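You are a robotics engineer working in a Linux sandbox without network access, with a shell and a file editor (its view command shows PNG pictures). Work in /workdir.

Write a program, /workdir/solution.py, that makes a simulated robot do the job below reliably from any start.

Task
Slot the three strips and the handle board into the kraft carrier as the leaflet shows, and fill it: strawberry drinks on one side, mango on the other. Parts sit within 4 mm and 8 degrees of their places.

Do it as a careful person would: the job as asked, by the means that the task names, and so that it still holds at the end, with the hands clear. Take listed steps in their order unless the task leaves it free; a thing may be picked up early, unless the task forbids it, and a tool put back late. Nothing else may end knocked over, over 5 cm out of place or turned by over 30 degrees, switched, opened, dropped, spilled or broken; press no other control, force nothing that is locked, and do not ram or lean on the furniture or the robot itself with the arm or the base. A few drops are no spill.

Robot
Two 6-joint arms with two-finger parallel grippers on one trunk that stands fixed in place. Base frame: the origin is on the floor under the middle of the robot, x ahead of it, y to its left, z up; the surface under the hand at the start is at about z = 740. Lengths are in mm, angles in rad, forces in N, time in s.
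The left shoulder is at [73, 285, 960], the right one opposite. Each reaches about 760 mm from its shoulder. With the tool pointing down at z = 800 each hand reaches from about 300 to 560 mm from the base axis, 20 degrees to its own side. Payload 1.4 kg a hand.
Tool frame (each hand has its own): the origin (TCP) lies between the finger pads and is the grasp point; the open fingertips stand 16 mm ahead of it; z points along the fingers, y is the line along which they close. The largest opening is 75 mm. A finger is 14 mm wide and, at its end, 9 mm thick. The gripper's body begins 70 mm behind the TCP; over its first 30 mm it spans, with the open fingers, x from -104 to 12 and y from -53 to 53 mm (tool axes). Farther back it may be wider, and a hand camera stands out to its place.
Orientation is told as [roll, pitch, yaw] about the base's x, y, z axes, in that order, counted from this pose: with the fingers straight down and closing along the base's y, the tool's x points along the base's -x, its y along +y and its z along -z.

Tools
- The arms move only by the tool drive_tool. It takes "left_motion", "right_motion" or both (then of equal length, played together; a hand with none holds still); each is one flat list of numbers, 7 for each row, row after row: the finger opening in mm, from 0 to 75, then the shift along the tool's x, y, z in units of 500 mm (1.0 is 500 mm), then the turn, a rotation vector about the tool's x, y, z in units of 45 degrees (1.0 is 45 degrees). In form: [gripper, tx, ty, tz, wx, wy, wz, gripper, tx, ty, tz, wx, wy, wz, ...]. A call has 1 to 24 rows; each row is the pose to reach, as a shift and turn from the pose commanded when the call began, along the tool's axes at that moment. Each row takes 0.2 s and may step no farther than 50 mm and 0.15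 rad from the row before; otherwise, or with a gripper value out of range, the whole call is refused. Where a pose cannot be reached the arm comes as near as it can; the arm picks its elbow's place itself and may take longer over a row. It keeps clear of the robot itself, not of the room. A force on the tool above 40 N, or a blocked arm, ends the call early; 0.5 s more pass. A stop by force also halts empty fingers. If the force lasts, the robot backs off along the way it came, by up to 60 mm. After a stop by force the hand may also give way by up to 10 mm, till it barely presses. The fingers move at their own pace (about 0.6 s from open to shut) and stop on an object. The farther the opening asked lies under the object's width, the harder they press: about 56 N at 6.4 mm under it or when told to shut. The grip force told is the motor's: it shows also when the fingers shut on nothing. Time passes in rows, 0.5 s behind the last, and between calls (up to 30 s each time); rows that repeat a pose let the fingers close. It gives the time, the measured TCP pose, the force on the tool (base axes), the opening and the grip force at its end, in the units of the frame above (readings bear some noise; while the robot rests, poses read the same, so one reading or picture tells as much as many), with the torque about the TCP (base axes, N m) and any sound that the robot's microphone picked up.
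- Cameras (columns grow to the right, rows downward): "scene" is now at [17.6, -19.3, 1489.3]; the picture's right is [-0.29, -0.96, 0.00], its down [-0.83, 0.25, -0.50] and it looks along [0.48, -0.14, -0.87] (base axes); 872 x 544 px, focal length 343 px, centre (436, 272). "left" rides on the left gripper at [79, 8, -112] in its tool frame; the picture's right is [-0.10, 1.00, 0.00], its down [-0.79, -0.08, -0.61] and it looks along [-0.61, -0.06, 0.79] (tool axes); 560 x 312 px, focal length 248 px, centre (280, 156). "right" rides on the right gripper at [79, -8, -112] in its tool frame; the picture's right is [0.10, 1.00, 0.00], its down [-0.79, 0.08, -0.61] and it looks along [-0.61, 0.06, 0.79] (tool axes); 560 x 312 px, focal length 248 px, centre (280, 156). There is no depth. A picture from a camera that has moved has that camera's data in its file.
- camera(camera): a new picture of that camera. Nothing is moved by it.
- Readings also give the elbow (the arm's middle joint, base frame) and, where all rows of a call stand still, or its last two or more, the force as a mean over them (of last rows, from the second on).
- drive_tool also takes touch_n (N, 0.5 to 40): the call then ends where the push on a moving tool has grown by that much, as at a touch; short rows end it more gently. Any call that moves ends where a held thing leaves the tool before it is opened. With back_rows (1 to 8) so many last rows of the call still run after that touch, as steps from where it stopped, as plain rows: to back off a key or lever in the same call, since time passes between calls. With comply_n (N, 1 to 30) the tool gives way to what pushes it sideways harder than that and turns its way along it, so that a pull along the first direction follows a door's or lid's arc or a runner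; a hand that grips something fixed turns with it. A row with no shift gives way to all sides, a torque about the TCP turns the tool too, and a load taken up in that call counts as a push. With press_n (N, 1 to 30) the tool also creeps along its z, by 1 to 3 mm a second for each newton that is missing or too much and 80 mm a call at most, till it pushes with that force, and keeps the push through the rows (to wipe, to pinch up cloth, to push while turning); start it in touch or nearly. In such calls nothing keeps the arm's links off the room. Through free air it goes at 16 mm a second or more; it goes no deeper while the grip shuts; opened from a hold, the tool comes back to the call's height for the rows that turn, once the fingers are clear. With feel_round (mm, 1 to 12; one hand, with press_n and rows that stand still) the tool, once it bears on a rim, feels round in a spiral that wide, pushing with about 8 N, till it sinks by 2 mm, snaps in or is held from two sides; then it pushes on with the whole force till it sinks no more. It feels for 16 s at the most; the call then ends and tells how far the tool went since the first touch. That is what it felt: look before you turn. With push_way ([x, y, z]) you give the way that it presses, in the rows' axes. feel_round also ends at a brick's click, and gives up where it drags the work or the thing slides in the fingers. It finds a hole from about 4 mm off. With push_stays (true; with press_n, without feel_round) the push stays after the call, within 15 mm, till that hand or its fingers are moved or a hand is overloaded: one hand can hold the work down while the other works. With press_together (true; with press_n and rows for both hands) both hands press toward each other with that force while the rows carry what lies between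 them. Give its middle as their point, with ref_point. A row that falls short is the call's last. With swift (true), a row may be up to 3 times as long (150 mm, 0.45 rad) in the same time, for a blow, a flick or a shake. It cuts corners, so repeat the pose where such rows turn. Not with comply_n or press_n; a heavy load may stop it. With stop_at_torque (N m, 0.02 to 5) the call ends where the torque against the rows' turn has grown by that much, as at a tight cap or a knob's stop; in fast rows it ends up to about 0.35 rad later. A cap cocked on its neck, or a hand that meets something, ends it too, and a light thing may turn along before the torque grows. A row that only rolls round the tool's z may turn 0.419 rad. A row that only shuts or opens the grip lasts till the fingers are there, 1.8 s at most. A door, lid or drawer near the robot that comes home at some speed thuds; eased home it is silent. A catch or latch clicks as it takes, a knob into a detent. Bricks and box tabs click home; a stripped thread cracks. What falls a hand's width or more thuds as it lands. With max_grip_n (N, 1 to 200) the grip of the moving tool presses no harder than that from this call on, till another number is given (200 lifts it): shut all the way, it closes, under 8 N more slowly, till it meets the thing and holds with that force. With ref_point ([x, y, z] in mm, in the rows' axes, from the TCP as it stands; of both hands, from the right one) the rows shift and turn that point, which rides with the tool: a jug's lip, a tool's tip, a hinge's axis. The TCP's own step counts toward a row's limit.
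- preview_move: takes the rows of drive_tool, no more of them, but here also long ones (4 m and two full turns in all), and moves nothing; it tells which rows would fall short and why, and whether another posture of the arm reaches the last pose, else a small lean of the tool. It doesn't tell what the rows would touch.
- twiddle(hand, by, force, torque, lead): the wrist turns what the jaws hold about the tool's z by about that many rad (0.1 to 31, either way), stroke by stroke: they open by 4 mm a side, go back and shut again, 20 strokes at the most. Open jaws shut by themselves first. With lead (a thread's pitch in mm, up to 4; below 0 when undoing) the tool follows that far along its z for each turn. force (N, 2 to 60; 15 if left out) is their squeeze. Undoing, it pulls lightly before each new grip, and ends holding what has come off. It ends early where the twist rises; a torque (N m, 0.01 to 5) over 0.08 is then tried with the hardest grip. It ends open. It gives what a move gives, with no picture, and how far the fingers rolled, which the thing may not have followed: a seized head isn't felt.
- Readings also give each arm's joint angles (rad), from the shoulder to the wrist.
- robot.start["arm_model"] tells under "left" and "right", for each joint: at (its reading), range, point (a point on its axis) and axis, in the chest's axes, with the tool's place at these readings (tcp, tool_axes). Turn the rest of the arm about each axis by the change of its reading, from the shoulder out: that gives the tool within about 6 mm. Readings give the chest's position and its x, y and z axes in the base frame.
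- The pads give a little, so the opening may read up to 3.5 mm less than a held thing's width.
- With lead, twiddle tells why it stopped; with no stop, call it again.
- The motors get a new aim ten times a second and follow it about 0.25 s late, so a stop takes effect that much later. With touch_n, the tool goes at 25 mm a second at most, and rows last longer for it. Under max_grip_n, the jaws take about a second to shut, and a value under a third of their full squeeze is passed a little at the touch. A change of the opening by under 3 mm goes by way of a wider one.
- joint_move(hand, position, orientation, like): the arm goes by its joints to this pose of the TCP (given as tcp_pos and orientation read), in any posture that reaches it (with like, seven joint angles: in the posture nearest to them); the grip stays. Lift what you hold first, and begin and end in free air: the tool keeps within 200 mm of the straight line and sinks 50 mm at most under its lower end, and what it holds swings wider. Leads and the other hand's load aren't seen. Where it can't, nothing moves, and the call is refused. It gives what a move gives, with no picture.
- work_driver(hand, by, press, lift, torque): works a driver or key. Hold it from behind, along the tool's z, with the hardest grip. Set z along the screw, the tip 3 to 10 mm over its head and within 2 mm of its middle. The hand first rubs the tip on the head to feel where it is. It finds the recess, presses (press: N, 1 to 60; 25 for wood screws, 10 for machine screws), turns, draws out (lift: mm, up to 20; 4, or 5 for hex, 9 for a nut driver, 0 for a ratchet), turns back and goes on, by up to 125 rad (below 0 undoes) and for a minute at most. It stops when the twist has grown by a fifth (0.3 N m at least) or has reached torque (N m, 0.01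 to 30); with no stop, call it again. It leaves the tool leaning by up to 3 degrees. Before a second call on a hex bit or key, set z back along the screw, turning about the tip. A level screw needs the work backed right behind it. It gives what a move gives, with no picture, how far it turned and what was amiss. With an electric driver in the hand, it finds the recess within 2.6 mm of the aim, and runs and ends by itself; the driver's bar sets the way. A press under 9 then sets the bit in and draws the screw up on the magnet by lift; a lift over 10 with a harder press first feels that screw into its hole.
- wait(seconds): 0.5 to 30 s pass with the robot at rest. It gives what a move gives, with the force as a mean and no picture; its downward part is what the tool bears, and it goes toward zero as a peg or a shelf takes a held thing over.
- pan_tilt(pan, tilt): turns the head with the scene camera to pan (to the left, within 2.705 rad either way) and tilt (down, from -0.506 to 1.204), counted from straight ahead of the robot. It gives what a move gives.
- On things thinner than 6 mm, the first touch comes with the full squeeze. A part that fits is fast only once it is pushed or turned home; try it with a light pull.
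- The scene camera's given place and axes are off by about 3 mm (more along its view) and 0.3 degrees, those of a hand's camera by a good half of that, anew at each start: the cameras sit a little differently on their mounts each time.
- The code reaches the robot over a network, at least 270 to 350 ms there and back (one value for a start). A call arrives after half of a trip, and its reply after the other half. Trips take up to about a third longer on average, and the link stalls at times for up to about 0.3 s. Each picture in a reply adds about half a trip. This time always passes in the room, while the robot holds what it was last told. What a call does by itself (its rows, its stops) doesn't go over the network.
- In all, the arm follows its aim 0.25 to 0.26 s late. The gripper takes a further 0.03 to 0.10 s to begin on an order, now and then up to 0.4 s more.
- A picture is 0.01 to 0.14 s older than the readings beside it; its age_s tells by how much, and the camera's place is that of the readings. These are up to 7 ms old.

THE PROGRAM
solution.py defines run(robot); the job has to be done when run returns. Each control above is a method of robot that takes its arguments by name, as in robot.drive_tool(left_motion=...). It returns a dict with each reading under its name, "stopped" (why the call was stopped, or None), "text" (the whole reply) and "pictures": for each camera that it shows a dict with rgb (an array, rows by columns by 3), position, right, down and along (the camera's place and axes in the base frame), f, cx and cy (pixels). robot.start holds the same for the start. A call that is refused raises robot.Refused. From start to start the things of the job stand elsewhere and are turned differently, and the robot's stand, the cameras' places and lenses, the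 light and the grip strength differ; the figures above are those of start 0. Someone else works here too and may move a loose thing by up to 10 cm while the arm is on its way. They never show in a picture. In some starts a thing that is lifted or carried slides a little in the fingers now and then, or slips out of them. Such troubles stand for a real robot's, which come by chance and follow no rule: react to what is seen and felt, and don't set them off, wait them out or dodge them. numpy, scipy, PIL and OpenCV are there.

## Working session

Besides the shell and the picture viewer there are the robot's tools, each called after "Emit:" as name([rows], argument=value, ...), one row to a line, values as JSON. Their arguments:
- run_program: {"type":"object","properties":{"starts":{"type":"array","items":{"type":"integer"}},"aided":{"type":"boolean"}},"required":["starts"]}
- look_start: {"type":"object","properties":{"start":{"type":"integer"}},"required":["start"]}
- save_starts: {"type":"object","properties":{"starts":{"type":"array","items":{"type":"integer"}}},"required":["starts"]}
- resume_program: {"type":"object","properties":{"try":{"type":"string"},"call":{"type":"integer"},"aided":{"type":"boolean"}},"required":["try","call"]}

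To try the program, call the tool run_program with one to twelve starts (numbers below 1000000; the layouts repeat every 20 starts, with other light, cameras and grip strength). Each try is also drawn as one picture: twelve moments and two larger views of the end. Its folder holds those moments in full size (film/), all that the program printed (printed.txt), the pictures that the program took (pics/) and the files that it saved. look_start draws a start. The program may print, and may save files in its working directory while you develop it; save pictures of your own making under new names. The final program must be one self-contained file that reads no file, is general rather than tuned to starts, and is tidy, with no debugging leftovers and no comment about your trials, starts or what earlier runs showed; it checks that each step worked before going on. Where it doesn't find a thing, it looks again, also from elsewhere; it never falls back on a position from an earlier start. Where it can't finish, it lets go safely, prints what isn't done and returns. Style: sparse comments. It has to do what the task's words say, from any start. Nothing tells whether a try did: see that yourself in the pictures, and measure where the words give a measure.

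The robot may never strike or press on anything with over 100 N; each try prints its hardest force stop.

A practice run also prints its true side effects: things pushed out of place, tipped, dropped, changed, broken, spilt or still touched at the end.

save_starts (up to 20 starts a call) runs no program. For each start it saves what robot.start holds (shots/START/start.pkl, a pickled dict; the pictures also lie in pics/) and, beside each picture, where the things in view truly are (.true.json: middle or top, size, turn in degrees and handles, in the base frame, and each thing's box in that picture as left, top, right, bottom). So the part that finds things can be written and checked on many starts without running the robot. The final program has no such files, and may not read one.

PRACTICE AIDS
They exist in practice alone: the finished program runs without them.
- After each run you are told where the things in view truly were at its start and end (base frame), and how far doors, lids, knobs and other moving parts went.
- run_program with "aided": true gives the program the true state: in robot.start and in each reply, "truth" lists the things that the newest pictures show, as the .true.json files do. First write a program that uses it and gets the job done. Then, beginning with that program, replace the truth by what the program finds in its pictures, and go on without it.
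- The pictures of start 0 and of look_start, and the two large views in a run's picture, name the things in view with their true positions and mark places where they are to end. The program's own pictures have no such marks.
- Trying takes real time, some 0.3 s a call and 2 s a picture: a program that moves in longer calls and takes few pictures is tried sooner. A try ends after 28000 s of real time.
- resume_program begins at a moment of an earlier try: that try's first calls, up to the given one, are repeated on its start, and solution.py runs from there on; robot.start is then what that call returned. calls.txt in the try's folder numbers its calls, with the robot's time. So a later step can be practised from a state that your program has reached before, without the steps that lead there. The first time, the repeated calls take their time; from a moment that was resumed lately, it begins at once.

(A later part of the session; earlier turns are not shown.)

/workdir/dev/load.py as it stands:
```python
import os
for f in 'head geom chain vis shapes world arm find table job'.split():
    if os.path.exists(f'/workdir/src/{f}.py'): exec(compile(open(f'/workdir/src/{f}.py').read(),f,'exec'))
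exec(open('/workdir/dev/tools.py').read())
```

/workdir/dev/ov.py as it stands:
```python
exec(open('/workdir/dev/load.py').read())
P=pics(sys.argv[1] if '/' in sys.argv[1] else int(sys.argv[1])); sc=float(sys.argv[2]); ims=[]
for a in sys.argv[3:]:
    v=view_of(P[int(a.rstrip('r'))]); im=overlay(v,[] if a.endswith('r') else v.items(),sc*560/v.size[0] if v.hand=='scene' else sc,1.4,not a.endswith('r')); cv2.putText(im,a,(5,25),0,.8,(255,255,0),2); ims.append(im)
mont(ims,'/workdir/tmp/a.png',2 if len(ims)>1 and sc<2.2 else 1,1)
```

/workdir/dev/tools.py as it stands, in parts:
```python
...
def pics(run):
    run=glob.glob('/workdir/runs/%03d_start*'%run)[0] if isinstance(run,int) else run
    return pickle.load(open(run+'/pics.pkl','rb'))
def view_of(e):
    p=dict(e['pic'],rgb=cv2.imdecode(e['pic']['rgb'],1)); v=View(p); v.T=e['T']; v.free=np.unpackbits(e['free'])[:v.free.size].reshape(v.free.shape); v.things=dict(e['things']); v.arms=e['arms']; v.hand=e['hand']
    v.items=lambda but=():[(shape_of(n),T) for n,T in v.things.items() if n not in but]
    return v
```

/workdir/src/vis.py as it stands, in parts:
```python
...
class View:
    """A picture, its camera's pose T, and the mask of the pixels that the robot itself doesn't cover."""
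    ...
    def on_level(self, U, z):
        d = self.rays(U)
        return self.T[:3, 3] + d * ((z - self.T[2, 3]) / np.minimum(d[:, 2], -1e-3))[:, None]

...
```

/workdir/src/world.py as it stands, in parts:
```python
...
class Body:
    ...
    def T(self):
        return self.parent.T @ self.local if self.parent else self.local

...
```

```bash
cd /workdir; awk '/MOVE s[0-9]/{p=1} p' runs/011_start1/trace.txt | cut -c1-150; grep -n "FAIL" runs/011_start1/trace.txt | wc -l; grep CHECK runs/011_start1/trace.txt
```

```text
==== MOVE s3 left [390.7 -23.5 740.1] -> [-65.2 -22.    4. ]
 travel right [ 235. -410.  985.] yaw -23 tilt 6 miss 2.1
 travel left [388.4 -21.3 885.1] yaw -44 tilt 14 miss 4.5
 look 60 left call 202
     s3 ok 0.87/76 [1.22 0.25 0.79 | -0.0 -0.1 0.0]
     s2 ok 0.82/57 [0.15 -0.01 -0.19 | -0.0 -0.0 0.0]
     m0 ok 0.88/53 [0.14 -0.16 0.09 | -0.0 0.0 0.0]
     m1 ok 0.88/79 [-0.03 -0.09 0.07 | -0.0 0.0 0.0]
     m2 ok 0.84/89 [-0.25 -0.04 0.10 | -0.0 0.1 0.0]
  slide left [388.6 -21.4 846.1] err [ 1.4 -1.   1.8] 0.5° F [0.6, -1.0, 0.4] w 41.9
  slide left [388.6 -21.4 846.1] err [-0.3  0.2 -0.5] 0.2° F [0.0, 0.0, -1.0] w 41.9
 look 61 left call 205
     s3 ok 0.85/83 [-0.67 -0.84 0.07 | -0.1 0.0 -0.0]
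     s0 ok 0.90/30 [-0.38 -0.01 0.05 | -0.0 -0.0 -0.0]
     s1 ok 0.80/32 [-0.53 0.17 -0.03 | 0.0 -0.0 -0.0]
     s2 ok 0.77/34 [-0.14 -0.18 -0.03 | 0.0 -0.0 -0.0]
     m1 ok 0.87/81 [-0.07 -0.05 -0.07 | -0.0 0.0 -0.0]
     m2 ok 0.80/60 [-0.13 -0.07 -0.00 | -0.0 0.0 0.0]
     m3 ok 0.88/49 [0.05 0.01 -0.15 | 0.0 0.0 0.0]
  slide left [388.8 -21.4 830.1] err [0.6 0.4 1.8] 0.4° F [0.5, 0.3, 0.7] w 41.9
  slide left [388.8 -21.4 830.1] err [-1.5  0.7 -1.8] 0.7° F [-1.3, 1.9, 0.0] w 41.9
  slide left [388.8 -21.4 830.1] err [ 1.2 -1.  -1.3] 0.1° F [1.5, -0.8, -0.6] w 41.9
  jaws left 0 -> 23.5
  slide left [390.5 -22.8 906.8] err [-0.6  0.8 -6.2] 0.8° F [0.6, 0.0, -1.4] w 23.4
 look 62 left call 211
     s3 ok 0.83/71 0.83/71 0.83/71 [1.22 -1.07 1.74 | 0.2 0.5 -0.0]
 travel left [260.9  80.6 946.8] yaw -46 tilt 15 miss 1.4
 look 63 left call 213
     carrier ok 0.76/187 0.76/187 [-1.44 2.19 0.11 | 0.1 -0.0 0.6]
     s3 ok 0.87/71 [-0.02 0.04 0.13 | -0.1 0.0 -0.0]
  slide left [267.2  80.8 898.6] err [-0.8 -0.7 -0.1] 0.4° F [0.3, 0.5, 0.2] w 23.1
  slide left [271.1  80.7 892.6] err [-1.1 -0.1 -0.4] 0.3° F [-0.4, 0.8, -1.0] w 23.1
 look 64 left call 216
     carrier ok 0.75/215 0.75/216 [1.04 -1.73 -0.08 | -0.1 -0.1 -0.2]
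     s3 ok 0.83/70 0.88/70 [0.09 -0.03 0.06 | -0.1 -0.2 -0.0]
   off [0.90 0.47 58.71 | -0.1 -0.4 0.5]
  slide left [270.8  80.4 881.6] err [0.5 0.4 0.3] 0.4° F [-0.1, 0.2, -0.6] w 23.1
   off [0.77 0.57 48.28 | 0.1 -0.2 0.3]
  slide left [270.8  80.4 871.6] err [ 1.4 -0.1  0.7] 0.4° F [0.0, 0.4, 0.2] w 23.1
   off [1.79 0.23 38.71 | 0.1 -0.3 0.3]
  slide left [270.7  80.4 853.6] err [1.4 0.  0.4] 0.4° F [0.2, -0.8, 0.4] w 23.1
   off [1.75 0.34 20.38 | 0.2 -0.2 0.3]
  slide left [270.7  80.4 832.6] err [ 2.2 -0.9  1.2] 0.4° F [1.3, 0.5, 1.1] w 23.1
   off [2.60 -0.59 0.18 | 0.2 -0.2 0.3]
  slide left [272.9  79.5 833.7] err [ 0.1 -0.   0.1] 0.1° F [-1.2, 1.5, -0.5] w 23.1
  jaws left 34 -> 34.1
  slide left [272.7  79.7 893.1] err [ 2.6 -1.4  2.7] 0.9° F [-1.4, 0.0, -0.9] w 34.1
 look 65 left call 224
     carrier ok 0.65/293 0.65/293 [0.18 0.30 0.46 | -0.0 -0.1 -0.2]
     s3 ok 0.84/49 0.86/49 [2.46 -0.50 0.34 | 0.5 0.7 -0.0]
CHECKPOINT 224 time None cpu 62
   off [0.15 0.10 0.15 | 0.1 0.2 0.1]
   off [-0.10 0.02 0.01 | 0.0 -0.0 0.0]
   off [0.07 -0.19 0.05 | 0.2 0.0 0.1]
   off [0.11 0.20 0.34 | -0.1 0.1 0.1]
   off [1.76 -0.17 0.29 | 0.5 0.8 0.0]
   off [1.76 -0.17 0.29 | 0.5 0.8 0.0]
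==== MOVE s0 right [ 408.3 -272.2  740. ] -> [ 65.2 -22.    4. ]
 travel right [ 405.1 -272.4  885. ] yaw 5 tilt 14 miss 1.5
 look 66 right call 226
     s0 ok 0.86/80 0.86/80 [-2.59 -4.18 -0.49 | -0.4 0.3 -0.0]
     s2 ok 0.83/64 [0.02 0.07 -0.27 | -0.0 -0.0 0.0]
     m0 ok 0.86/83 [-0.07 0.03 0.15 | 0.0 -0.0 0.0]
  slide right [ 403.7 -273.2  846. ] err [-1.1 -1.5  0.2] 0.3° F [0.1, -0.1, 1.0] w 41.8
  slide right [ 403.7 -273.2  846. ] err [-1.  -0.4 -2.1] 0.2° F [2.0, 0.4, 1.3] w 41.8
  slide right [ 403.7 -273.2  846. ] err [-3.7  0.2 -2.2] 0.7° F [-0.8, -0.2, -1.5] w 41.8
 look 67 right call 230
     s0 ok 0.83/83 0.83/83 [-0.13 -0.06 0.29 | -0.0 -0.0 -0.0]
     s2 ok 0.83/63 [-0.23 0.32 0.31 | 0.0 -0.0 0.0]
     m0 ok 0.85/91 [0.01 0.12 -0.02 | 0.0 -0.0 -0.0]
  slide right [ 403.9 -273.2  830. ] err [ 2.  -0.3  1.7] 0.4° F [-1.1, -0.4, 0.5] w 41.8
  slide right [ 403.9 -273.2  830. ] err [-0.7 -0.1 -1.9] 0.3° F [-1.0, -0.2, 0.3] w 41.8
  slide right [ 403.9 -273.2  830. ] err [-1.  -1.  -1.7] 0.4° F [0.0, 0.0, 0.4] w 41.8
  jaws right 0 -> 24.2
  slide right [ 402.8 -274.7  903.5] err [-3.5 -0.7 -5. ] 1.0° F [-0.4, 0.4, -2.2] w 24.2
 look 68 right call 236
     s0 ok 0.87/71 0.87/71 [-0.15 -1.15 -0.23 | -0.1 0.2 -0.1]
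 travel left [235. 410. 985.] yaw 23 tilt 6 miss 1.5
 travel right [256.5 -53.5 945.6] yaw 35 tilt 14 miss 2.4
 look 69 right call 239
     carrier ok 0.74/240 0.75/240 [-2.35 -0.26 2.19 | -0.0 0.4 -0.0]
     s0 ok 0.84/71 0.84/70 [-0.07 0.01 0.02 | 0.1 0.0 -0.0]
  slide right [262.2 -53.7 897.6] err [ 2.  -0.5 -0.4] 0.6° F [0.3, -0.7, -0.3] w 24.1
  slide right [266.2 -53.8 891.6] err [ 0.6 -1.6 -1.3] 0.2° F [-0.9, -0.6, 0.6] w 24.1
  slide right [266.2 -53.8 891.6] err [-1.  -1.5  0. ] 0.6° F [-0.3, 0.0, -0.9] w 24.1
  slide right [266.2 -53.8 891.6] err [0.8 1.8 0.8] 0.5° F [-0.2, -0.4, -1.4] w 24.1
 look 70 right call 244
     carrier ok 0.71/256 0.72/257 [-0.48 -0.09 0.78 | 0.0 0.2 0.0]
     s0 ok 0.85/69 [-0.05 0.00 0.06 | 0.0 -0.0 -0.0]
   off [1.86 1.71 59.33 | 0.3 -0.3 0.2]
  slide right [266.2 -53.9 891.5] err [ 0.3  0.  -0.2] 0.2° F [1.6, 1.0, -0.6] w 24.1
 look 71 right call 246
     carrier ok 0.75/259 0.75/259 [0.07 0.22 0.03 | 0.0 0.0 -0.0]
     s0 ok 0.85/69 0.85/69 [-0.05 -0.01 0.08 | 0.0 -0.0 -0.0]
   off [0.22 -0.07 58.78 | -0.1 -0.1 0.1]
  slide right [266.3 -53.9 880.4] err [-0.1  0.5  0.6] 0.0° F [0.8, 0.9, 0.4] w 24.0
   off [0.16 0.52 48.58 | 0.0 -0.0 -0.0]
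  slide right [266.2 -53.9 870.4] err [-1.  -0.8  0.1] 0.1° F [0.8, 1.0, 0.2] w 24.0
   off [-1.13 -0.13 38.14 | 0.1 -0.1 0.1]
  slide right [266.2 -53.9 852.4] err [-0.3  0.7  0.7] 0.3° F [-0.2, 0.1, -0.2] w 24.0
   off [0.22 1.10 20.74 | 0.2 -0.1 -0.1]
  slide right [266.1 -53.9 831.4] err [ 0.6 -0.3  0.7] 0.5° F [-1.2, -0.4, 1.3] w 24.0
   off [1.12 -0.69 -0.30 | -0.1 -0.5 -0.1]
  slide right [266.7 -54.2 832.1] err [0.  0.1 0.2] 0.0° F [-0.3, -0.8, -1.1] w 24.0
  jaws right 34 -> 34.0
  slide right [267.3 -53.5 892.2] err [1.8 1.5 2. ] 0.6° F [0.1, 0.2, -0.3] w 34.0
 look 72 right call 254
     carrier ok 0.67/329 0.67/329 0.67/329 [-1.49 -0.50 1.12 | 0.1 0.2 0.1]
     s0 ok 0.85/53 0.87/53 [1.07 -0.94 0.36 | 0.2 0.4 0.0]
CHECKPOINT 254 time None cpu 67
   off [0.15 0.09 0.15 | 0.1 0.2 0.1]
   off [-0.11 0.02 0.09 | 0.0 -0.0 0.0]
   off [0.05 -0.19 0.14 | 0.2 0.0 0.0]
   off [0.11 0.20 0.34 | -0.1 0.0 0.1]
   off [0.76 -0.75 0.29 | 0.2 0.4 0.0]
   off [0.76 -0.75 0.29 | 0.2 0.4 0.0]
   off [1.76 -0.17 0.29 | 0.4 0.8 0.0]
   off [0.76 -0.75 0.29 | 0.2 0.4 0.0]
   off [1.76 -0.17 0.29 | 0.4 0.8 0.0]
==== MOVE s1 left [ 245.3 -273.   740. ] -> [ 21.5 -22.    4. ]
 travel right [ 235. -410.  985.] yaw -23 tilt 6 miss 4.1
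 travel left [ 242.8 -265.2  884.3] yaw -72 tilt 42 miss 2.7
 look 73 left call 259
     s1 ok 0.83/56 0.83/56 0.83/56 [3.30 -3.35 6.76 | -0.8 -0.3 0.1]
     m3 ok 0.89/60 [0.11 0.71 -0.36 | -0.0 0.1 0.2]
  slide left [ 242.9 -265.9  845.4] err [ 1.4 -1.8  3.1] 0.3° F [0.4, -0.2, 0.6] w 42.0
  slide left [ 242.9 -265.9  845.4] err [ 0.5 -1.6  0.8] 0.4° F [-0.1, -1.0, 1.0] w 42.0
  slide left [ 242.9 -265.9  845.4] err [-0.8  2.9 -5.2] 0.4° F [1.7, -1.7, -0.9] w 42.0
 look 74 left call 263
     s1 ok 0.78/85 0.79/85 [-0.57 -0.65 1.83 | -0.2 0.0 -0.0]
     m3 ok 0.85/91 [0.09 0.12 -0.08 | -0.0 0.0 0.0]
  slide left [ 242.9 -265.8  829.4] err [-0.3 -3.1  8. ] 0.9° F [0.0, 0.8, 1.0] w 42.0
  slide left [ 242.9 -265.8  829.4] err [ 0.1 -0.1 -3.2] 0.3° F [-0.5, 2.4, 0.1] w 42.0
  slide left [ 242.9 -265.8  829.4] err [ 0.5 -0.9 -1.8] 0.1° F [-0.4, -1.1, -0.4] w 42.0
  jaws left 0 -> 23.5
  slide left [ 244.4 -268.9  905.3] err [-0.6  3.1 -9.3] 1.3° F [-1.1, 2.3, -2.3] w 23.3
 look 75 left call 269
     s1 ok 0.87/75 0.87/75 [1.06 -1.80 1.42 | -0.2 0.0 0.0]
 travel left [253.6  -6.6 945. ] yaw -11 tilt 42 miss 4.7
 look 76 left call 271
     carrier ok 0.80/59 0.79/59 [1.30 1.42 2.38 | 0.2 -0.2 -0.2]
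     s1 ok 0.80/76 0.81/76 [0.08 -0.23 -0.13 | 0.1 -0.0 -0.0]
  slide left [259.3  -6.5 897.1] err [0.3 0.8 0.1] 0.4° F [-0.3, -0.3, 0.5] w 23.3
  slide left [263.3  -6.7 891.1] err [-0.1 -0.  -1.1] 0.5° F [-0.1, 1.4, 0.0] w 23.3
  slide left [263.3  -6.7 891.1] err [ 0.5 -0.3  0.2] 0.2° F [-1.1, 0.8, -1.2] w 23.3
 look 77 left call 275
     carrier ok 0.68/159 0.70/159 [-0.57 0.34 0.83 | 0.2 -0.1 0.4]
     s1 ok 0.86/76 [0.03 -0.07 -0.05 | 0.1 0.0 -0.0]
   off [0.07 -1.45 58.17 | 0.0 0.1 -0.3]
  slide left [262.6  -6.4 891.1] err [-0.5  0.2 -0.1] 0.4° F [-0.1, 0.2, -2.0] w 23.3
  slide left [262.6  -6.4 891.1] err [-1.1 -2.5  0.5] 0.5° F [-0.9, 2.2, -1.4] w 23.3
  slide left [262.6  -6.4 891.1] err [-1.6  0.9 -1.5] 0.5° F [-1.3, 1.2, -0.7] w 23.3
 look 78 left call 279
     carrier ok 0.66/171 0.66/170 [-0.37 0.22 -0.03 | 0.1 0.1 0.2]
     s1 ok 0.85/76 0.85/76 [0.03 -0.06 -0.04 | 0.0 0.0 -0.0]
   off [-0.02 2.75 57.22 | 0.6 -0.0 -0.1]
  slide left [262.3  -6.5 891.2] err [-0.2 -0.8 -0.2] 0.2° F [-0.3, -0.4, -1.1] w 23.3
  slide left [262.3  -6.5 891.2] err [-0.2  0.4  0.6] 0.2° F [0.0, 1.3, -1.8] w 23.3
 look 79 left call 282
     carrier ok 0.68/157 0.68/157 [0.36 0.30 0.64 | 0.1 -0.0 0.1]
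     s1 ok 0.86/76 [0.02 -0.05 -0.03 | 0.0 0.0 -0.0]
   off [0.07 -0.11 59.20 | -0.0 0.1 0.1]
  slide left [261.9  -6.5 880.2] err [-0.4  0.1  0.6] 0.1° F [-0.7, -0.5, 0.0] w 23.3
   off [-0.24 0.43 48.62 | 0.0 0.1 0.0]
  slide left [261.9  -6.5 870.2] err [-0.  -0.6  0.9] 0.2° F [0.4, -0.5, -0.3] w 23.3
   off [-0.54 -0.01 38.86 | 0.2 -0.0 0.1]
  slide left [261.8  -6.5 852.2] err [-0.1 -1.2  0.7] 0.2° F [0.3, 0.3, 0.6] w 23.3
   off [-1.10 -0.22 20.66 | 0.1 -0.0 0.1]
   !! 286 None ["left hand out of reach, approached as far as the arm can: row 4 (row 4: the arm would meet the robot's body; short by 7.0 mm and 0.01
  slide left [261.7  -6.5 831.2] err [-0.  -1.1 12.2] 0.2° F [0.5, -0.2, 0.2] w 23.3
   off [-0.87 -0.21 11.22 | 0.1 -0.1 0.1]
 look 80 left call 287
     carrier FAIL 0.29/321 0.29/321 
TROUBLE the carrier is not where it was
 look 81 scene call 288
left offset [ -4.2  -1.3  11.6  -3.9 -26.1  45. ] lash 2.4 band [ 5.6 11.5  6.9  2.9  4.8  4.1]
right offset [-15.8   7.8  -7.3  39.9   9.6 -70.1] lash 3.0 band [4.4 9.1 7.1 5.2 5.3 4.9]
14
CHECKPOINT 9 time None cpu 13
CHECKPOINT 53 time None cpu 24
CHECKPOINT 94 time None cpu 34
CHECKPOINT 121 time None cpu 40
CHECKPOINT 199 time None cpu 57
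CHECKPOINT 224 time None cpu 62
CHECKPOINT 254 time None cpu 67
```

```bash
cd /workdir; awk '/MOVE board/{p=1} /MOVE s[0-9]/{p=0} p' runs/011_start1/trace.txt | cut -c1-120 | grep -v "strip[0-9] ok" | head -150; grep '!!' runs/011_start1/trace.txt; python dev/ov.py 11 1.8 77 80
```

```text
==== MOVE board left [435.8 128.2 744. ] -> [0. 0. 4.]
 travel left [441.3 128.2 904.9] yaw -90 tilt 10 miss 4.5
 look 36 left call 123
     stand ok 0.64/136 0.68/117 [-0.19 -2.09 -1.32 | -0.3 -0.0 -0.1]
     strip0 FAIL 0.63/44 
     board FAIL 0.49/76 
  slide left [440.9 128.2 865.9] err [ 0.5 -0.8  2.6] 0.4° F [0.5, -0.3, 0.3] w 21.8
  slide left [440.9 128.2 865.9] err [-0.1 -0.3 -0.1] 0.2° F [-1.2, 0.2, 1.0] w 21.8
 look 37 left call 126
     stand ok 0.64/144 0.65/144 [0.40 -0.03 -0.46 | -0.0 -0.1 0.0]
     strip0 FAIL 0.64/45 
     strip1 FAIL 0.61/38 
     board FAIL 0.64/98 
     s2 ok 0.83/43 [-0.06 0.04 0.06 | -0.0 0.0 -0.0]
  slide left [440.7 128.3 849.8] err [-0.1  0.1  1.2] 0.3° F [-1.0, 0.4, 0.3] w 21.8
  slide left [440.7 128.3 849.8] err [ 0.8 -0.6  1.2] 0.1° F [1.7, -0.6, -0.9] w 21.8
  slide left [440.7 128.3 849.8] err [ 0.7 -0.5  1.1] 0.1° F [0.5, -0.2, 0.7] w 21.8
  jaws left 0 -> 0.9
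  slide left [441.5 127.6 925.8] err [-1.   0.9 -3.9] 0.8° F [0.5, 0.2, -0.2] w 0.9
 look 38 left call 132
     board ok 0.77/73 0.58/72 [-0.05 -0.01 0.09 | -0.0 -0.0 -0.1]
 travel left [293.3  16.2 962.8] yaw -91 tilt 10 miss 0.9
 look 39 left call 134
     carrier ok 0.78/163 0.78/163 [1.56 1.33 0.97 | 0.2 -0.2 0.0]
     board ok 0.82/73 0.83/74 [-0.19 -0.02 0.09 | 0.0 0.1 -0.0]
  slide left [293.2  16.  914.7] err [ 0.6 -0.9  0.2] 0.2° F [-0.4, 0.6, 0.6] w 0.9
 travel right [445.4 -85.4 893.8] yaw 83 tilt 31 miss 2.7
 look 40 right call 137
     carrier ok 0.69/168 0.71/167 [2.91 2.06 -2.11 | 0.3 0.1 -0.1]
     board ok 0.78/163 0.77/163 [1.17 -0.50 0.54 | 0.3 0.8 -0.3]
  slide left [292.  15. 909.] err [ 0.2  1.5 -1.8] 0.3° F [0.4, -0.5, 0.0] w 0.9
  slide left [292.  15. 909.] err [-1.2  1.4 -1.9] 0.4° F [-0.5, 0.2, -1.1] w 0.9
  slide left [292.  15. 909.] err [-1.   1.2 -1.8] 0.4° F [-1.3, 0.5, -0.9] w 0.9
 look 41 left call 141
     carrier ok 0.78/209 0.77/210 [1.61 -0.73 0.86 | -0.1 -0.3 -0.2]
     board ok 0.80/73 0.83/73 [-0.13 -0.01 -0.03 | -0.0 -0.0 -0.0]
   off [-2.15 -1.23 55.16 | -0.2 0.1 0.2]
  slide left [291.8  14.7 908.8] err [ 0.8  1.  -0.3] 0.2° F [0.7, 1.2, -0.4] w 0.9
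  slide left [291.8  14.7 908.8] err [-0.6 -1.   0.7] 0.3° F [0.5, 0.4, -0.5] w 0.9
  slide left [291.8  14.7 908.8] err [-0.8  0.3  0.2] 0.3° F [1.3, -0.4, 0.4] w 0.9
 look 42 left call 145
     carrier ok 0.79/198 0.79/198 [-0.35 0.76 0.27 | 0.1 0.0 0.1]
     board ok 0.81/73 0.83/72 [-0.06 0.00 0.00 | -0.0 -0.0 0.0]
   off [0.55 -2.23 57.71 | -0.4 -0.1 -0.2]
  slide left [291.8  14.6 908.7] err [ 0.2 -0.2 -0.7] 0.1° F [0.7, -0.8, 1.2] w 0.9
  slide left [291.8  14.6 908.7] err [0.3 0.4 0.5] 0.1° F [0.9, -2.1, -0.7] w 0.9
  slide left [291.8  14.6 908.7] err [-0.5  0.6  0.4] 0.1° F [-0.6, 0.8, -0.3] w 0.9
 look 43 left call 149
     carrier ok 0.79/196 0.79/196 [0.23 -0.19 0.21 | -0.0 -0.0 -0.0]
     board ok 0.80/73 0.83/72 [-0.04 0.00 0.01 | -0.0 -0.0 0.0]
   off [-0.16 -0.63 58.47 | -0.0 -0.1 -0.0]
  slide left [291.7  14.5 890.7] err [ 1.1 -1.   3.1] 0.3° F [0.1, 0.9, 1.4] w 0.9
   off [1.33 1.58 43.08 | 0.2 -0.2 0.0]
 look 44 left call 151
     carrier ok 0.77/209 0.77/209 [0.16 0.27 0.03 | -0.0 -0.0 -0.0]
     board ok 0.81/69 0.84/68 [0.07 -0.01 0.01 | -0.0 -0.1 0.0]
   off [2.08 0.98 43.02 | 0.1 -0.4 0.1]
  slide left [292.7  12.9 908.7] err [0.2 0.5 0.5] 0.2° F [0.9, -0.9, -0.8] w 0.9
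 look 45 right call 153
     carrier ok 0.69/152 0.70/152 [0.24 0.29 0.01 | 0.0 0.0 -0.0]
     board ok 0.77/165 0.76/164 [1.11 -0.12 0.17 | 0.0 -0.0 -0.2]
  slide left [292.1  14.2 908.8] err [0.3 0.4 0.4] 0.3° F [-0.9, 0.6, -0.2] w 0.9
  slide left [292.1  14.2 908.8] err [-0.3 -0.2  0.6] 0.2° F [-1.0, 1.3, -0.8] w 0.9
  slide left [292.1  14.2 908.8] err [0.  0.4 1.2] 0.2° F [-0.5, 0.7, -0.9] w 0.9
 look 46 left call 157
     carrier ok 0.78/198 0.78/198 [0.30 0.61 0.30 | 0.1 -0.1 0.1]
     board ok 0.80/73 0.80/74 [-0.04 0.00 -0.00 | -0.0 -0.0 0.0]
   off [0.12 -0.22 58.59 | 0.0 -0.1 0.1]
  slide left [292.1  14.2 890.8] err [ 0.7 -1.3  3.2] 0.3° F [0.1, 1.0, 1.0] w 0.9
   off [1.87 0.79 43.19 | 0.0 -0.3 0.1]
 look 47 left call 159
     carrier ok 0.69/214 0.69/214 [1.14 -0.41 0.01 | -0.0 0.0 -0.1]
     board ok 0.82/67 0.85/67 [0.03 -0.00 0.01 | -0.0 -0.1 0.0]
   off [1.19 1.06 43.00 | -0.1 -0.6 0.3]
  slide left [292.9  12.8 908.8] err [ 0.5 -0.   0.4] 0.3° F [0.6, -0.4, -0.4] w 0.9
 look 48 right call 161
     carrier ok 0.71/150 0.71/150 [-0.64 0.61 0.04 | 0.0 0.0 0.0]
     board ok 0.77/163 0.76/163 [0.56 -0.13 0.16 | 0.1 0.2 -0.2]
  slide left [292.2  13.6 908.9] err [0.1 0.1 0.7] 0.2° F [-1.4, -0.1, -0.8] w 0.9
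  slide left [292.2  13.6 908.9] err [ 0.1 -0.2  0.3] 0.1° F [-0.9, 1.1, -0.6] w 0.9
 look 49 left call 164
     carrier ok 0.76/193 0.76/193 [-0.01 0.13 0.19 | 0.0 -0.0 -0.0]
     board ok 0.78/73 0.79/74 [-0.04 0.01 -0.01 | -0.0 -0.0 0.0]
   off [0.84 -0.08 58.26 | -0.0 -0.2 0.0]
  slide left [292.1  13.5 908.8] err [-0.  -0.2  0.2] 0.1° F [-1.1, 1.6, -0.4] w 0.9
 look 50 left call 166
     carrier ok 0.76/193 0.76/193 [0.01 -0.05 0.04 | 0.0 -0.0 -0.0]
     board ok 0.78/73 0.80/72 [-0.02 0.01 0.00 | -0.0 -0.0 0.0]
   off [1.04 -0.07 58.28 | 0.0 -0.2 0.1]
  slide left [292.1  13.4 908.8] err [ 0.1 -0.3  0.2] 0.1° F [-0.6, 1.8, -0.4] w 0.9
 look 51 left call 168
     carrier ok 0.78/192 0.78/192 [-0.00 0.01 0.04 | 0.0 0.0 0.0]
     board ok 0.78/73 0.79/74 [-0.02 0.00 0.01 | -0.0 -0.0 0.0]
   off [1.23 -0.01 58.39 | 0.0 -0.2 0.1]
  slide left [292.1  13.4 908.8] err [-0.2 -0.1  0.4] 0.1° F [-0.9, 1.2, -1.2] w 0.9
 look 52 left call 170
     carrier ok 0.77/193 0.77/193 [0.02 0.04 0.05 | 0.0 -0.0 -0.0]
     board ok 0.81/73 0.81/73 [-0.02 0.00 0.01 | -0.0 -0.0 0.0]
   off [0.86 -0.41 58.55 | -0.1 -0.2 0.0]
  slide left [292.   13.4 890.7] err [ 0.8 -1.4  4.3] 0.4° F [1.0, -0.2, 3.1] w 0.9
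   off [2.02 1.22 44.30 | 0.2 -0.4 0.1]
 look 53 left call 172
     carrier ok 0.77/204 0.77/204 [-0.16 0.13 0.18 | 0.0 -0.0 -0.0]
     board ok 0.81/69 0.85/69 [-0.00 -0.01 -0.01 | -0.0 -0.1 0.0]
   off [2.88 0.88 44.04 | 0.1 -0.5 0.1]
  slide left [292.5  11.6 908.7] err [1.3 0.1 0.9] 0.3° F [0.3, 0.4, -1.8] w 0.9
 look 54 right call 174
     carrier ok 0.71/150 0.71/151 [0.19 0.14 0.03 | -0.0 -0.0 0.0]
     board ok 0.76/167 0.76/167 [0.68 -0.40 0.26 | -0.0 0.0 -0.1]
  slide left [292.1  13.5 908.7] err [-0.2 -0.9  0.9] 0.3° F [0.2, -0.8, -0.1] w 0.9
  slide left [292.1  13.5 908.7] err [ 0.4 -0.5  0.3] 0.2° F [-0.4, 1.2, 0.1] w 0.9
  slide left [292.1  13.5 908.7] err [0.7 0.4 0.2] 0.2° F [-1.1, 1.5, 0.0] w 0.9
 look 55 left call 178
     carrier ok 0.77/202 0.77/202 [0.14 0.08 0.24 | 0.0 -0.0 0.0]
     board ok 0.79/73 0.80/74 [-0.05 0.02 -0.02 | 0.0 -0.0 0.0]
   off [-1.22 -0.18 57.47 | -0.3 0.1 0.1]
  slide left [292.1  13.5 908.6] err [ 0.7 -0.2  0. ] 0.3° F [1.4, -0.4, 1.5] w 0.9
  slide left [292.1  13.5 908.6] err [-0.1 -1.   0.1] 0.3° F [0.6, -0.1, -0.8] w 0.9
  slide left [292.1  13.5 908.6] err [ 0.3 -0.6  0.6] 0.1° F [-1.2, 0.9, -1.1] w 0.9
 look 56 left call 182
     carrier ok 0.75/193 0.76/193 [0.36 0.21 0.24 | 0.0 -0.1 0.1]
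     board ok 0.79/73 0.80/73 [-0.02 0.02 0.00 | 0.0 -0.0 0.0]
   off [1.20 0.27 58.38 | 0.0 -0.2 -0.1]
  slide left [292.1  13.4 908.6] err [ 0.2 -0.3  1.2] 0.3° F [0.4, -1.3, 0.2] w 0.9
  slide left [292.1  13.4 908.6] err [0.8 0.4 0.8] 0.1° F [0.3, -0.5, 0.0] w 0.9
  slide left [292.1  13.4 908.6] err [ 0.8 -0.1 -0.5] 0.1° F [0.6, 0.2, 0.2] w 0.9
 look 57 left call 186
     carrier ok 0.79/187 0.79/187 [0.07 -0.45 -0.03 | -0.0 -0.0 -0.0]
     board ok 0.80/73 0.82/72 [-0.03 0.01 0.00 | 0.0 -0.0 0.0]
   off [0.36 0.90 57.46 | 0.1 -0.1 0.1]
  slide left [292.   13.4 908.6] err [ 0.9 -0.1 -0.3] 0.2° F [0.2, -0.9, 0.0] w 0.9
  slide left [292.   13.4 908.6] err [-0.9 -0.5 -0. ] 0.2° F [1.7, -2.2, -0.7] w 0.9
  slide left [292.   13.4 908.6] err [-0.  -0.   0.2] 0.1° F [-0.1, -0.5, -0.4] w 0.9
 look 58 left call 190
     carrier ok 0.77/196 0.77/196 [0.34 0.13 0.16 | 0.0 -0.1 0.0]
     board ok 0.81/73 0.82/74 [-0.01 0.01 0.01 | -0.0 -0.0 0.0]
   off [0.55 -0.49 57.68 | -0.1 -0.1 -0.1]
  slide left [291.9  13.4 890.6] err [ 1.7 -0.6  2.5] 0.1° F [-0.1, 0.0, 1.0] w 0.9
   off [0.68 1.85 42.46 | 0.1 -0.1 0.1]
  slide left [291.9  13.4 880.6] err [ 1.2 -0.8  1.5] 0.1° F [-0.6, 0.2, -0.1] w 0.9
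   off [0.72 1.45 31.55 | 0.1 0.0 0.1]
  slide left [291.9  13.4 870.6] err [ 0.7 -1.7  1.8] 0.3° F [1.1, 0.3, 1.0] w 0.9
   off [2.22 0.75 21.84 | 0.0 -0.3 0.1]
  slide left [291.8  13.4 860.6] err [ 0.8 -1.7  2. ] 0.4° F [0.6, -0.7, 0.8] w 0.9
   off [2.27 1.18 12.00 | 0.2 -0.3 0.0]
  slide left [291.8  13.4 848.6] err [ 0.8 -1.5  2.4] 0.4° F [1.2, -0.2, 1.4] w 0.9
   off [2.17 1.24 0.40 | 0.2 -0.4 0.1]
  slide left [292.6  11.9 851. ] err [-0.1 -0.   0.2] 0.2° F [0.5, -0.1, 0.4] w 0.9
  jaws left 14 -> 14.1
  slide left [292.8  11.9 911.2] err [ 0.2 -0.3  1.4] 0.4° F [0.0, 0.2, -0.7] w 14.1
   !! 286 None ["left hand out of reach, approached as far as the arm can: row 4 (row 4: the arm would meet the robot's body; short by 7.0 mm and 0.017 rad)"]
```

View /workdir/tmp/a.png

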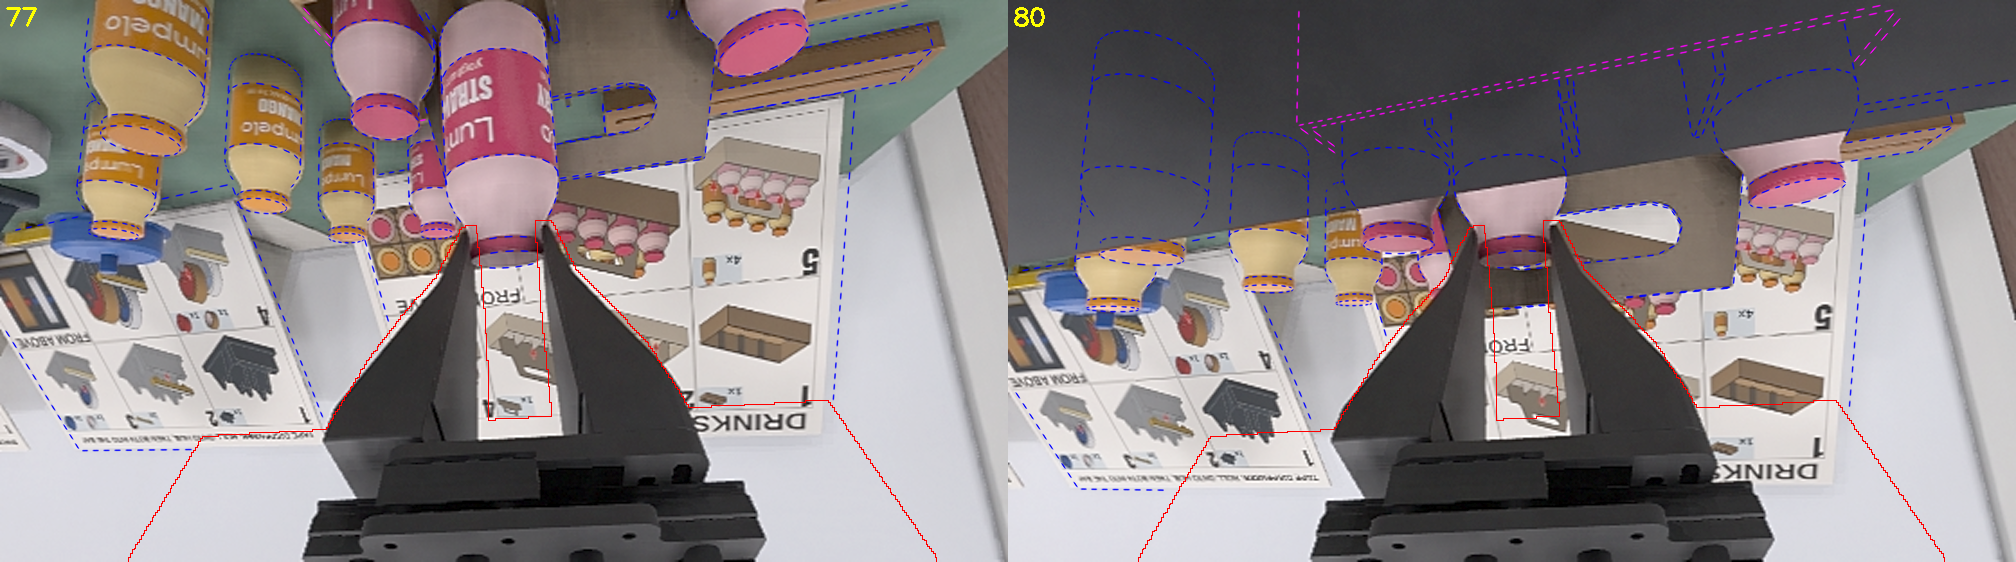

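```bash
cd /workdir; cat > /tmp/x.py <<'E'
exec(open('/workdir/dev/load.py').read())
S=pickle.load(open('shots/0/start.pkl','rb')); v=View(S['pictures']['scene'])
print(S['arm_model']['left']['point'])
for z in (880,893,905): print(z, v.on_level(np.array([(137,467),(637,338),(691,452),(432,520),(585,395),(210,515)],float),z)[:,:2].tolist())
P=pics(11); v=view_of(P[80]); print(v.T[:3,3])
for z in (880,893,905): print(z, v.on_level(np.array([(0,252/1.8),(860/1.8,131/1.8)],float),z)[:,:2])
E
python /tmp/x.py; cat dev/plot.py; cat > dev/j1.py <<'E'
import pickle,sys,glob,numpy as np
np.set_printoptions(suppress=True,precision=1,linewidth=220,formatter={'float':lambda x:'%5.1f'%x})
J=pickle.load(open(glob.glob('/workdir/runs/%03d_start*/joints.pkl'%int(sys.argv[1]))[0],'rb'))
for e in J:
    if int(sys.argv[2])<=e['call']<=int(sys.argv[3]):
        print(e['call'],e['hand'][0],len(e['sent']),'want',np.clip((e['path'][-1]-e['q0'])*1e3,-99,99)[:5],'lead0',((e['aim0']-e['read0'])*1e3)[:5],'moved',np.clip((e['read1']-e['read0'])*1e3,-99,99)[:5],'lead1',((e['sent'][-1]-e['read1'])*1e3)[:5])
E
python dev/j1.py 11 134 160;  python dev/j1.py 11 256 286
```

```text
[[60.0, 300.0, -40.9], [73.4, 285.2, 0.0], [73.4, 285.2, 0.0], [146.1, 205.2, 240.9], [315.6, 18.6, 247.2], [342.5, -10.9, 173.4], [315.9, 18.0, 137.9]]
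880 [[151.99227846925308, 421.7599629976272], [108.62603002807043, -435.1261295446546], [-78.401468475916, -410.52778641837307], [-43.8684830179783, 4.5916502464169575], [46.59260455921094, -293.40586182992314], [55.46222324736688, 312.4083138953703]]
893 [[149.12489028592745, 412.3495255793289], [106.68390235637355, -426.2540801698302], [-76.35318505200837, -402.18056629127824], [-42.55699396622429, 4.0818989692079946], [45.97401952840552, -287.5575503186988], [54.65439639324614, 305.33099881143823]]
905 [[146.47807042439612, 403.66296796243813], [104.89116912096105, -418.06449613153075], [-74.46246189147828, -394.4754400201138], [-41.34638868768213, 3.6113593287074153], [45.40301796150821, -282.1591089237225], [53.90871006636545, 298.79809258011636]]
[127.58  23.75 872.36]
880 [[111.44  55.63]
 [109.06  14.04]]
893 [[ 83.99 109.87]
 [ 77.55  -2.47]]
905 [[ 58.65 159.93]
 [ 48.47 -17.7 ]]
import numpy as np, cv2
COL=[(200,60,20),(20,20,220),(20,150,20),(160,0,160),(0,140,200),(90,90,90)]
def panel(series, w=600, h=400, title='', lines=True):
    im=np.full((h,w,3),255,np.uint8)
    X=np.concatenate([np.asarray(s[0],float) for s in series]);Y=np.concatenate([np.asarray(s[1],float) for s in series])
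    x0,x1,y0,y1=X.min(),X.max()+1e-9,Y.min(),Y.max()+1e-9
    f=lambda x,y:(int(60+(x-x0)/(x1-x0)*(w-75)),int(h-25-(y-y0)/(y1-y0)*(h-50)))
    for t in np.linspace(0,1,5):
        x=x0+t*(x1-x0);y=y0+t*(y1-y0)
        cv2.line(im,f(x,y0),f(x,y1),(225,)*3);cv2.line(im,f(x0,y),f(x1,y),(225,)*3)
        cv2.putText(im,'%.3g'%x,(f(x,y0)[0]-20,h-8),0,.4,(0,0,0));cv2.putText(im,'%.3g'%y,(2,f(x0,y)[1]),0,.4,(0,0,0))
    if y0<0<y1: cv2.line(im,f(x0,0),f(x1,0),(120,)*3)
    for s,c in zip(series,COL*9):
        P=[f(x,y) for x,y in zip(s[0],s[1])]
        for p in P: cv2.circle(im,p,2,c,-1)
        if lines:
            for a,b in zip(P,P[1:]): cv2.line(im,a,b,c,1,cv2.LINE_AA)
    cv2.putText(im,title,(70,16),0,.5,(0,0,0))
    return im
def grid(ps,cols,out):
    while len(ps)%cols: ps.append(ps[0]*0+255)
    cv2.imwrite(out,np.vstack([np.hstack(ps[i:i+cols]) for i in range(0,len(ps),cols)]))
135 l 5 want [ -3.4  16.9  99.0 -99.0  -4.6] lead0 [  2.5  15.4   5.9  -1.9  -7.3] moved [ -7.2  19.2  99.0 -99.0  -2.5] lead1 [ -4.5  11.3   9.4  -4.4  -8.2]
136 r 19 want [-15.6  99.0 -99.0  53.3 -99.0] lead0 [  4.8   9.0   9.1  -8.5   7.8] moved [-12.2  99.0 -99.0  45.1 -99.0] lead1 [  2.2  17.7   3.5   2.1  -7.3]
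138 l 1 want [ -7.9  -4.9  32.9 -31.7 -11.1] lead0 [ -4.4  12.0   8.4  -4.6  -8.2] moved [ -9.0  -6.7  43.0 -38.8  -8.2] lead1 [ -3.1 -11.5  -3.5   2.1  -9.6]
139 l 1 want [  1.3   1.8 -10.0   7.1  -2.9] lead0 [ -3.5 -12.0   3.0  -1.5  -8.8] moved [  5.4   2.1  -2.8   5.4  -2.1] lead1 [  4.8  12.7 -13.1   6.0  -7.9]
140 l 1 want [ -0.4  -0.3  -7.2   1.7  -0.7] lead0 [  4.6  12.7 -11.2   5.5  -7.9] moved [ -0.0   0.9  -1.7   1.0  -0.3] lead1 [  4.3  11.8 -11.4   5.3  -6.8]
142 l 1 want [  2.9   1.8 -14.0   8.4   2.3] lead0 [  5.2  13.1 -13.8   9.0  -3.8] moved [  3.5   1.6 -12.2   7.7   6.4] lead1 [  5.4  13.2  -7.7   5.2   3.0]
143 l 1 want [  1.2   0.2  -1.8   0.7  -4.0] lead0 [  5.0  13.2  -7.2   5.0   4.3] moved [  2.1  -0.7  -3.5   1.4  -8.9] lead1 [  3.5  13.8  -4.4   3.3  -1.7]
144 l 1 want [ -0.8   0.9   1.8  -0.6   5.0] lead0 [  3.5  13.8  -4.9   3.3  -3.2] moved [ -0.1   1.2   0.5   4.3   3.8] lead1 [  3.5  12.8   7.2  -1.0   7.2]
146 l 1 want [ -1.3  -0.3  -0.5  -2.1   5.9] lead0 [  4.0  12.7   6.1   1.7   9.9] moved [ -6.3   1.3  -0.1  -3.9   4.8] lead1 [ -3.9  11.4   6.0  -2.9   7.3]
147 l 1 want [  0.6  -1.6  -0.4   1.8   1.2] lead0 [ -4.0  11.4   6.0  -3.4   7.0] moved [ -0.5  -3.6   0.3   1.9   1.6] lead1 [ -3.5 -11.0   5.6   4.3   5.9]
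148 l 1 want [  1.1   2.0  -0.7  -0.2  -0.4] lead0 [ -3.5 -11.7   5.6   4.3   5.9] moved [  5.9  -1.7   3.2  -0.7   0.6] lead1 [  4.4  16.6   2.4   5.0   5.3]
150 l 5 want [  0.4  19.8  47.3 -66.0   1.8] lead0 [  5.1  16.8   3.4   4.7   8.1] moved [  1.2  18.2  37.3 -59.0   3.2] lead1 [  3.1  14.4  15.9 -11.5   4.2]
152 l 3 want [  0.0 -13.1 -42.4  55.5   0.0] lead0 [  2.9  13.0  17.8 -11.9   6.3] moved [ -0.4 -17.0 -38.4  52.7   2.2] lead1 [  3.2  -8.9 -10.0   7.2   4.0]
154 l 1 want [ -0.6   4.7  -4.3  10.8   1.0] lead0 [  3.2  -8.9 -10.0   7.2   4.0] moved [ -0.3   1.7  -1.4   8.6   5.2] lead1 [  3.5  15.9  -8.8   6.7   2.1]
155 l 1 want [ -0.5   3.1  -2.9   2.2  -4.1] lead0 [  3.5  15.9  -8.5   6.0   3.4] moved [  1.9  -0.1  -0.8   0.6  -2.7] lead1 [  1.6  16.1  -8.0   6.3  -7.3]
156 l 1 want [ -1.7   3.2  -2.1   1.6  -1.5] lead0 [  1.6  16.1  -7.9   6.2  -7.3] moved [ -4.4  -0.6  -1.5   2.8   0.7] lead1 [ -6.3  16.7  -6.5   3.5  -8.0]
158 l 5 want [ -0.4  18.4  49.5 -66.4  -0.1] lead0 [ -5.5  15.1  -5.8   5.2  -6.2] moved [ -2.8  16.5  39.4 -58.8  -3.1] lead1 [ -1.8  14.8  16.1 -12.2  -2.7]
160 l 3 want [  0.0 -13.0 -42.5  55.6   0.0] lead0 [ -0.6  15.5  14.3  -9.9   0.2] moved [  0.6 -15.4 -40.5  52.4   2.1] lead1 [ -1.1 -10.5  -8.0   7.8  -1.9]
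256 r 25 want [-99.0 -99.0  -8.8  99.0 -85.4] lead0 [ -2.9  -8.5  -5.4   5.8  -0.2] moved [-99.0 -99.0 -13.3  99.0 -96.3] lead1 [  3.8  -2.3  -2.3   7.2   5.1]
258 l 31 want [ 99.0  99.0 -99.0 -99.0  24.8] lead0 [ -3.5 -11.7  -6.4   6.3  -3.1] moved [ 99.0  99.0 -99.0 -99.0  30.3] lead1 [  2.3  15.9  -7.9 -13.5   0.2]
260 l 3 want [ -5.9  40.9  68.7 -99.0  -1.3] lead0 [  4.2  15.6  -8.0  -2.3   5.1] moved [-11.2  44.4  53.2 -99.0  -2.7] lead1 [ -3.9   9.6  21.2 -13.9  -3.6]
261 l 1 want [  1.3  -2.8  16.1  -9.7   1.3] lead0 [ -4.3  10.7   9.2  -7.5  -3.6] moved [  5.3  -1.3  14.2 -15.7   1.5] lead1 [  5.7 -14.2   8.2   1.4   5.2]
262 l 1 want [ -0.3  -1.4   2.0   6.0  -0.3] lead0 [  5.5 -14.2   7.6  -1.1   5.2] moved [  0.6  -2.9  23.9  -8.0   1.6] lead1 [  4.4 -11.1 -15.4  18.1   3.6]
264 l 1 want [  0.3  18.9   6.3 -33.5  -1.9] lead0 [  4.7 -13.2   6.0   7.0   4.6] moved [  3.1   9.3  -0.2 -32.2  -2.3] lead1 [  1.6  22.3  12.4  -5.9  -5.0]
265 l 1 want [ -1.7   9.9   6.7  -1.3   0.4] lead0 [  1.6  16.2  11.0  -5.5  -5.0] moved [ -5.5  19.1   0.9   0.9   1.1] lead1 [ -6.0   4.1  11.7  -7.0  -6.1]
266 l 1 want [  0.0  -9.0   6.0  -2.2  -0.7] lead0 [ -5.7   9.8  10.5  -6.7  -6.1] moved [ -0.3  -2.6   2.7  -6.1   0.3] lead1 [ -4.8 -19.0   9.2  -0.9  -5.7]
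268 l 8 want [ -0.0 -78.1 -99.0  99.0  -0.0] lead0 [ -4.5 -17.3   9.3   6.6  -7.1] moved [ -1.4 -65.3 -99.0  99.0  -2.0] lead1 [ -3.1 -25.5 -12.7  -1.0  -3.4]
270 l 17 want [-62.7 -99.0  99.0  99.0  99.0] lead0 [ -2.1 -14.9 -10.4   3.5  -2.9] moved [-62.9 -99.0  99.0  99.0  99.0] lead1 [ 10.1  -0.0  -5.1  19.2   4.4]
272 l 5 want [-14.3  80.6  99.0 -99.0   3.7] lead0 [  9.6 -10.5   3.8   6.9  -1.8] moved [-17.1  82.8  99.0 -99.0   0.8] lead1 [ -2.9  10.5  10.5 -14.1   7.7]
273 l 1 want [ -8.6  13.4  15.2 -41.9  -2.4] lead0 [ -3.7  11.2   9.1  -7.8   7.3] moved [ -9.0  19.7   9.6 -33.8  -3.2] lead1 [ -4.9   6.1  12.1 -13.0  -4.0]
274 l 1 want [  0.5  -6.2   5.7  -8.0   0.8] lead0 [ -5.0   8.9  10.0  -8.4  -4.3] moved [ -0.6  -6.9   7.0 -12.3   0.1] lead1 [ -4.4 -11.1   5.8  -1.2  -4.3]
276 l 1 want [  5.5  -1.6  -2.3  11.1   7.1] lead0 [ -1.5 -11.6   5.0   0.5  -4.4] moved [  8.4  -3.6  -1.2  12.7   0.2] lead1 [  7.2  -9.8  -8.1   3.4  11.5]
277 l 1 want [  2.0   2.1  -1.1  -1.6   6.7] lead0 [  6.7 -10.4  -8.1   3.8   9.6] moved [  5.5   2.5  -2.8  -6.1   1.9] lead1 [  2.0  11.0  -5.2  -0.3   9.5]
278 l 1 want [ -3.5  -0.4   1.8   4.4   4.7] lead0 [  3.1  11.0  -5.2  -1.7   8.5] moved [ -4.0   2.4   1.2  13.2   3.6] lead1 [ -9.5   8.6   7.5  -4.5   5.8]
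280 l 1 want [ -0.5  -2.2  -0.3  -6.6   6.1] lead0 [ -6.1   7.7   7.7   0.6   6.8] moved [  0.8  -2.2   1.4 -11.9   4.4] lead1 [ -6.4 -11.5   5.5   1.7   6.6]
281 l 1 want [ -0.8   0.1  -1.7   5.3   1.6] lead0 [ -6.4 -11.5   5.5  -0.1   6.1] moved [  0.5  -2.4  -0.4   6.6   4.2] lead1 [ -6.1  -9.0  -8.2   1.8   2.6]
283 l 4 want [  1.6  21.7  24.4 -44.8   1.7] lead0 [ -3.8 -10.0  -6.1   2.3   4.3] moved [  6.5  19.9  23.5 -41.1   0.4] lead1 [  5.3  13.3   7.8  -6.6   5.7]
284 l 4 want [ -0.2  22.1  22.4 -45.1   1.1] lead0 [  5.3  13.3   7.8  -6.6   5.7] moved [  0.5  24.5  14.0 -34.4   0.4] lead1 [  4.8   9.1  15.3 -13.7   5.5]
285 l 5 want [ -0.1  38.0  43.4 -85.7   0.6] lead0 [  4.8   9.1  15.3 -13.7   5.5] moved [  1.5  42.1  33.7 -74.7   0.7] lead1 [  3.2   7.4  16.7 -13.9   4.1]
286 l 6 want [ -1.3  49.5  44.5 -98.8  -0.4] lead0 [  3.2   7.4  16.7 -13.9   4.1] moved [  0.3  23.2  16.3 -38.8   0.6] lead1 [-11.8  37.8  35.1 -62.8   3.5]
```

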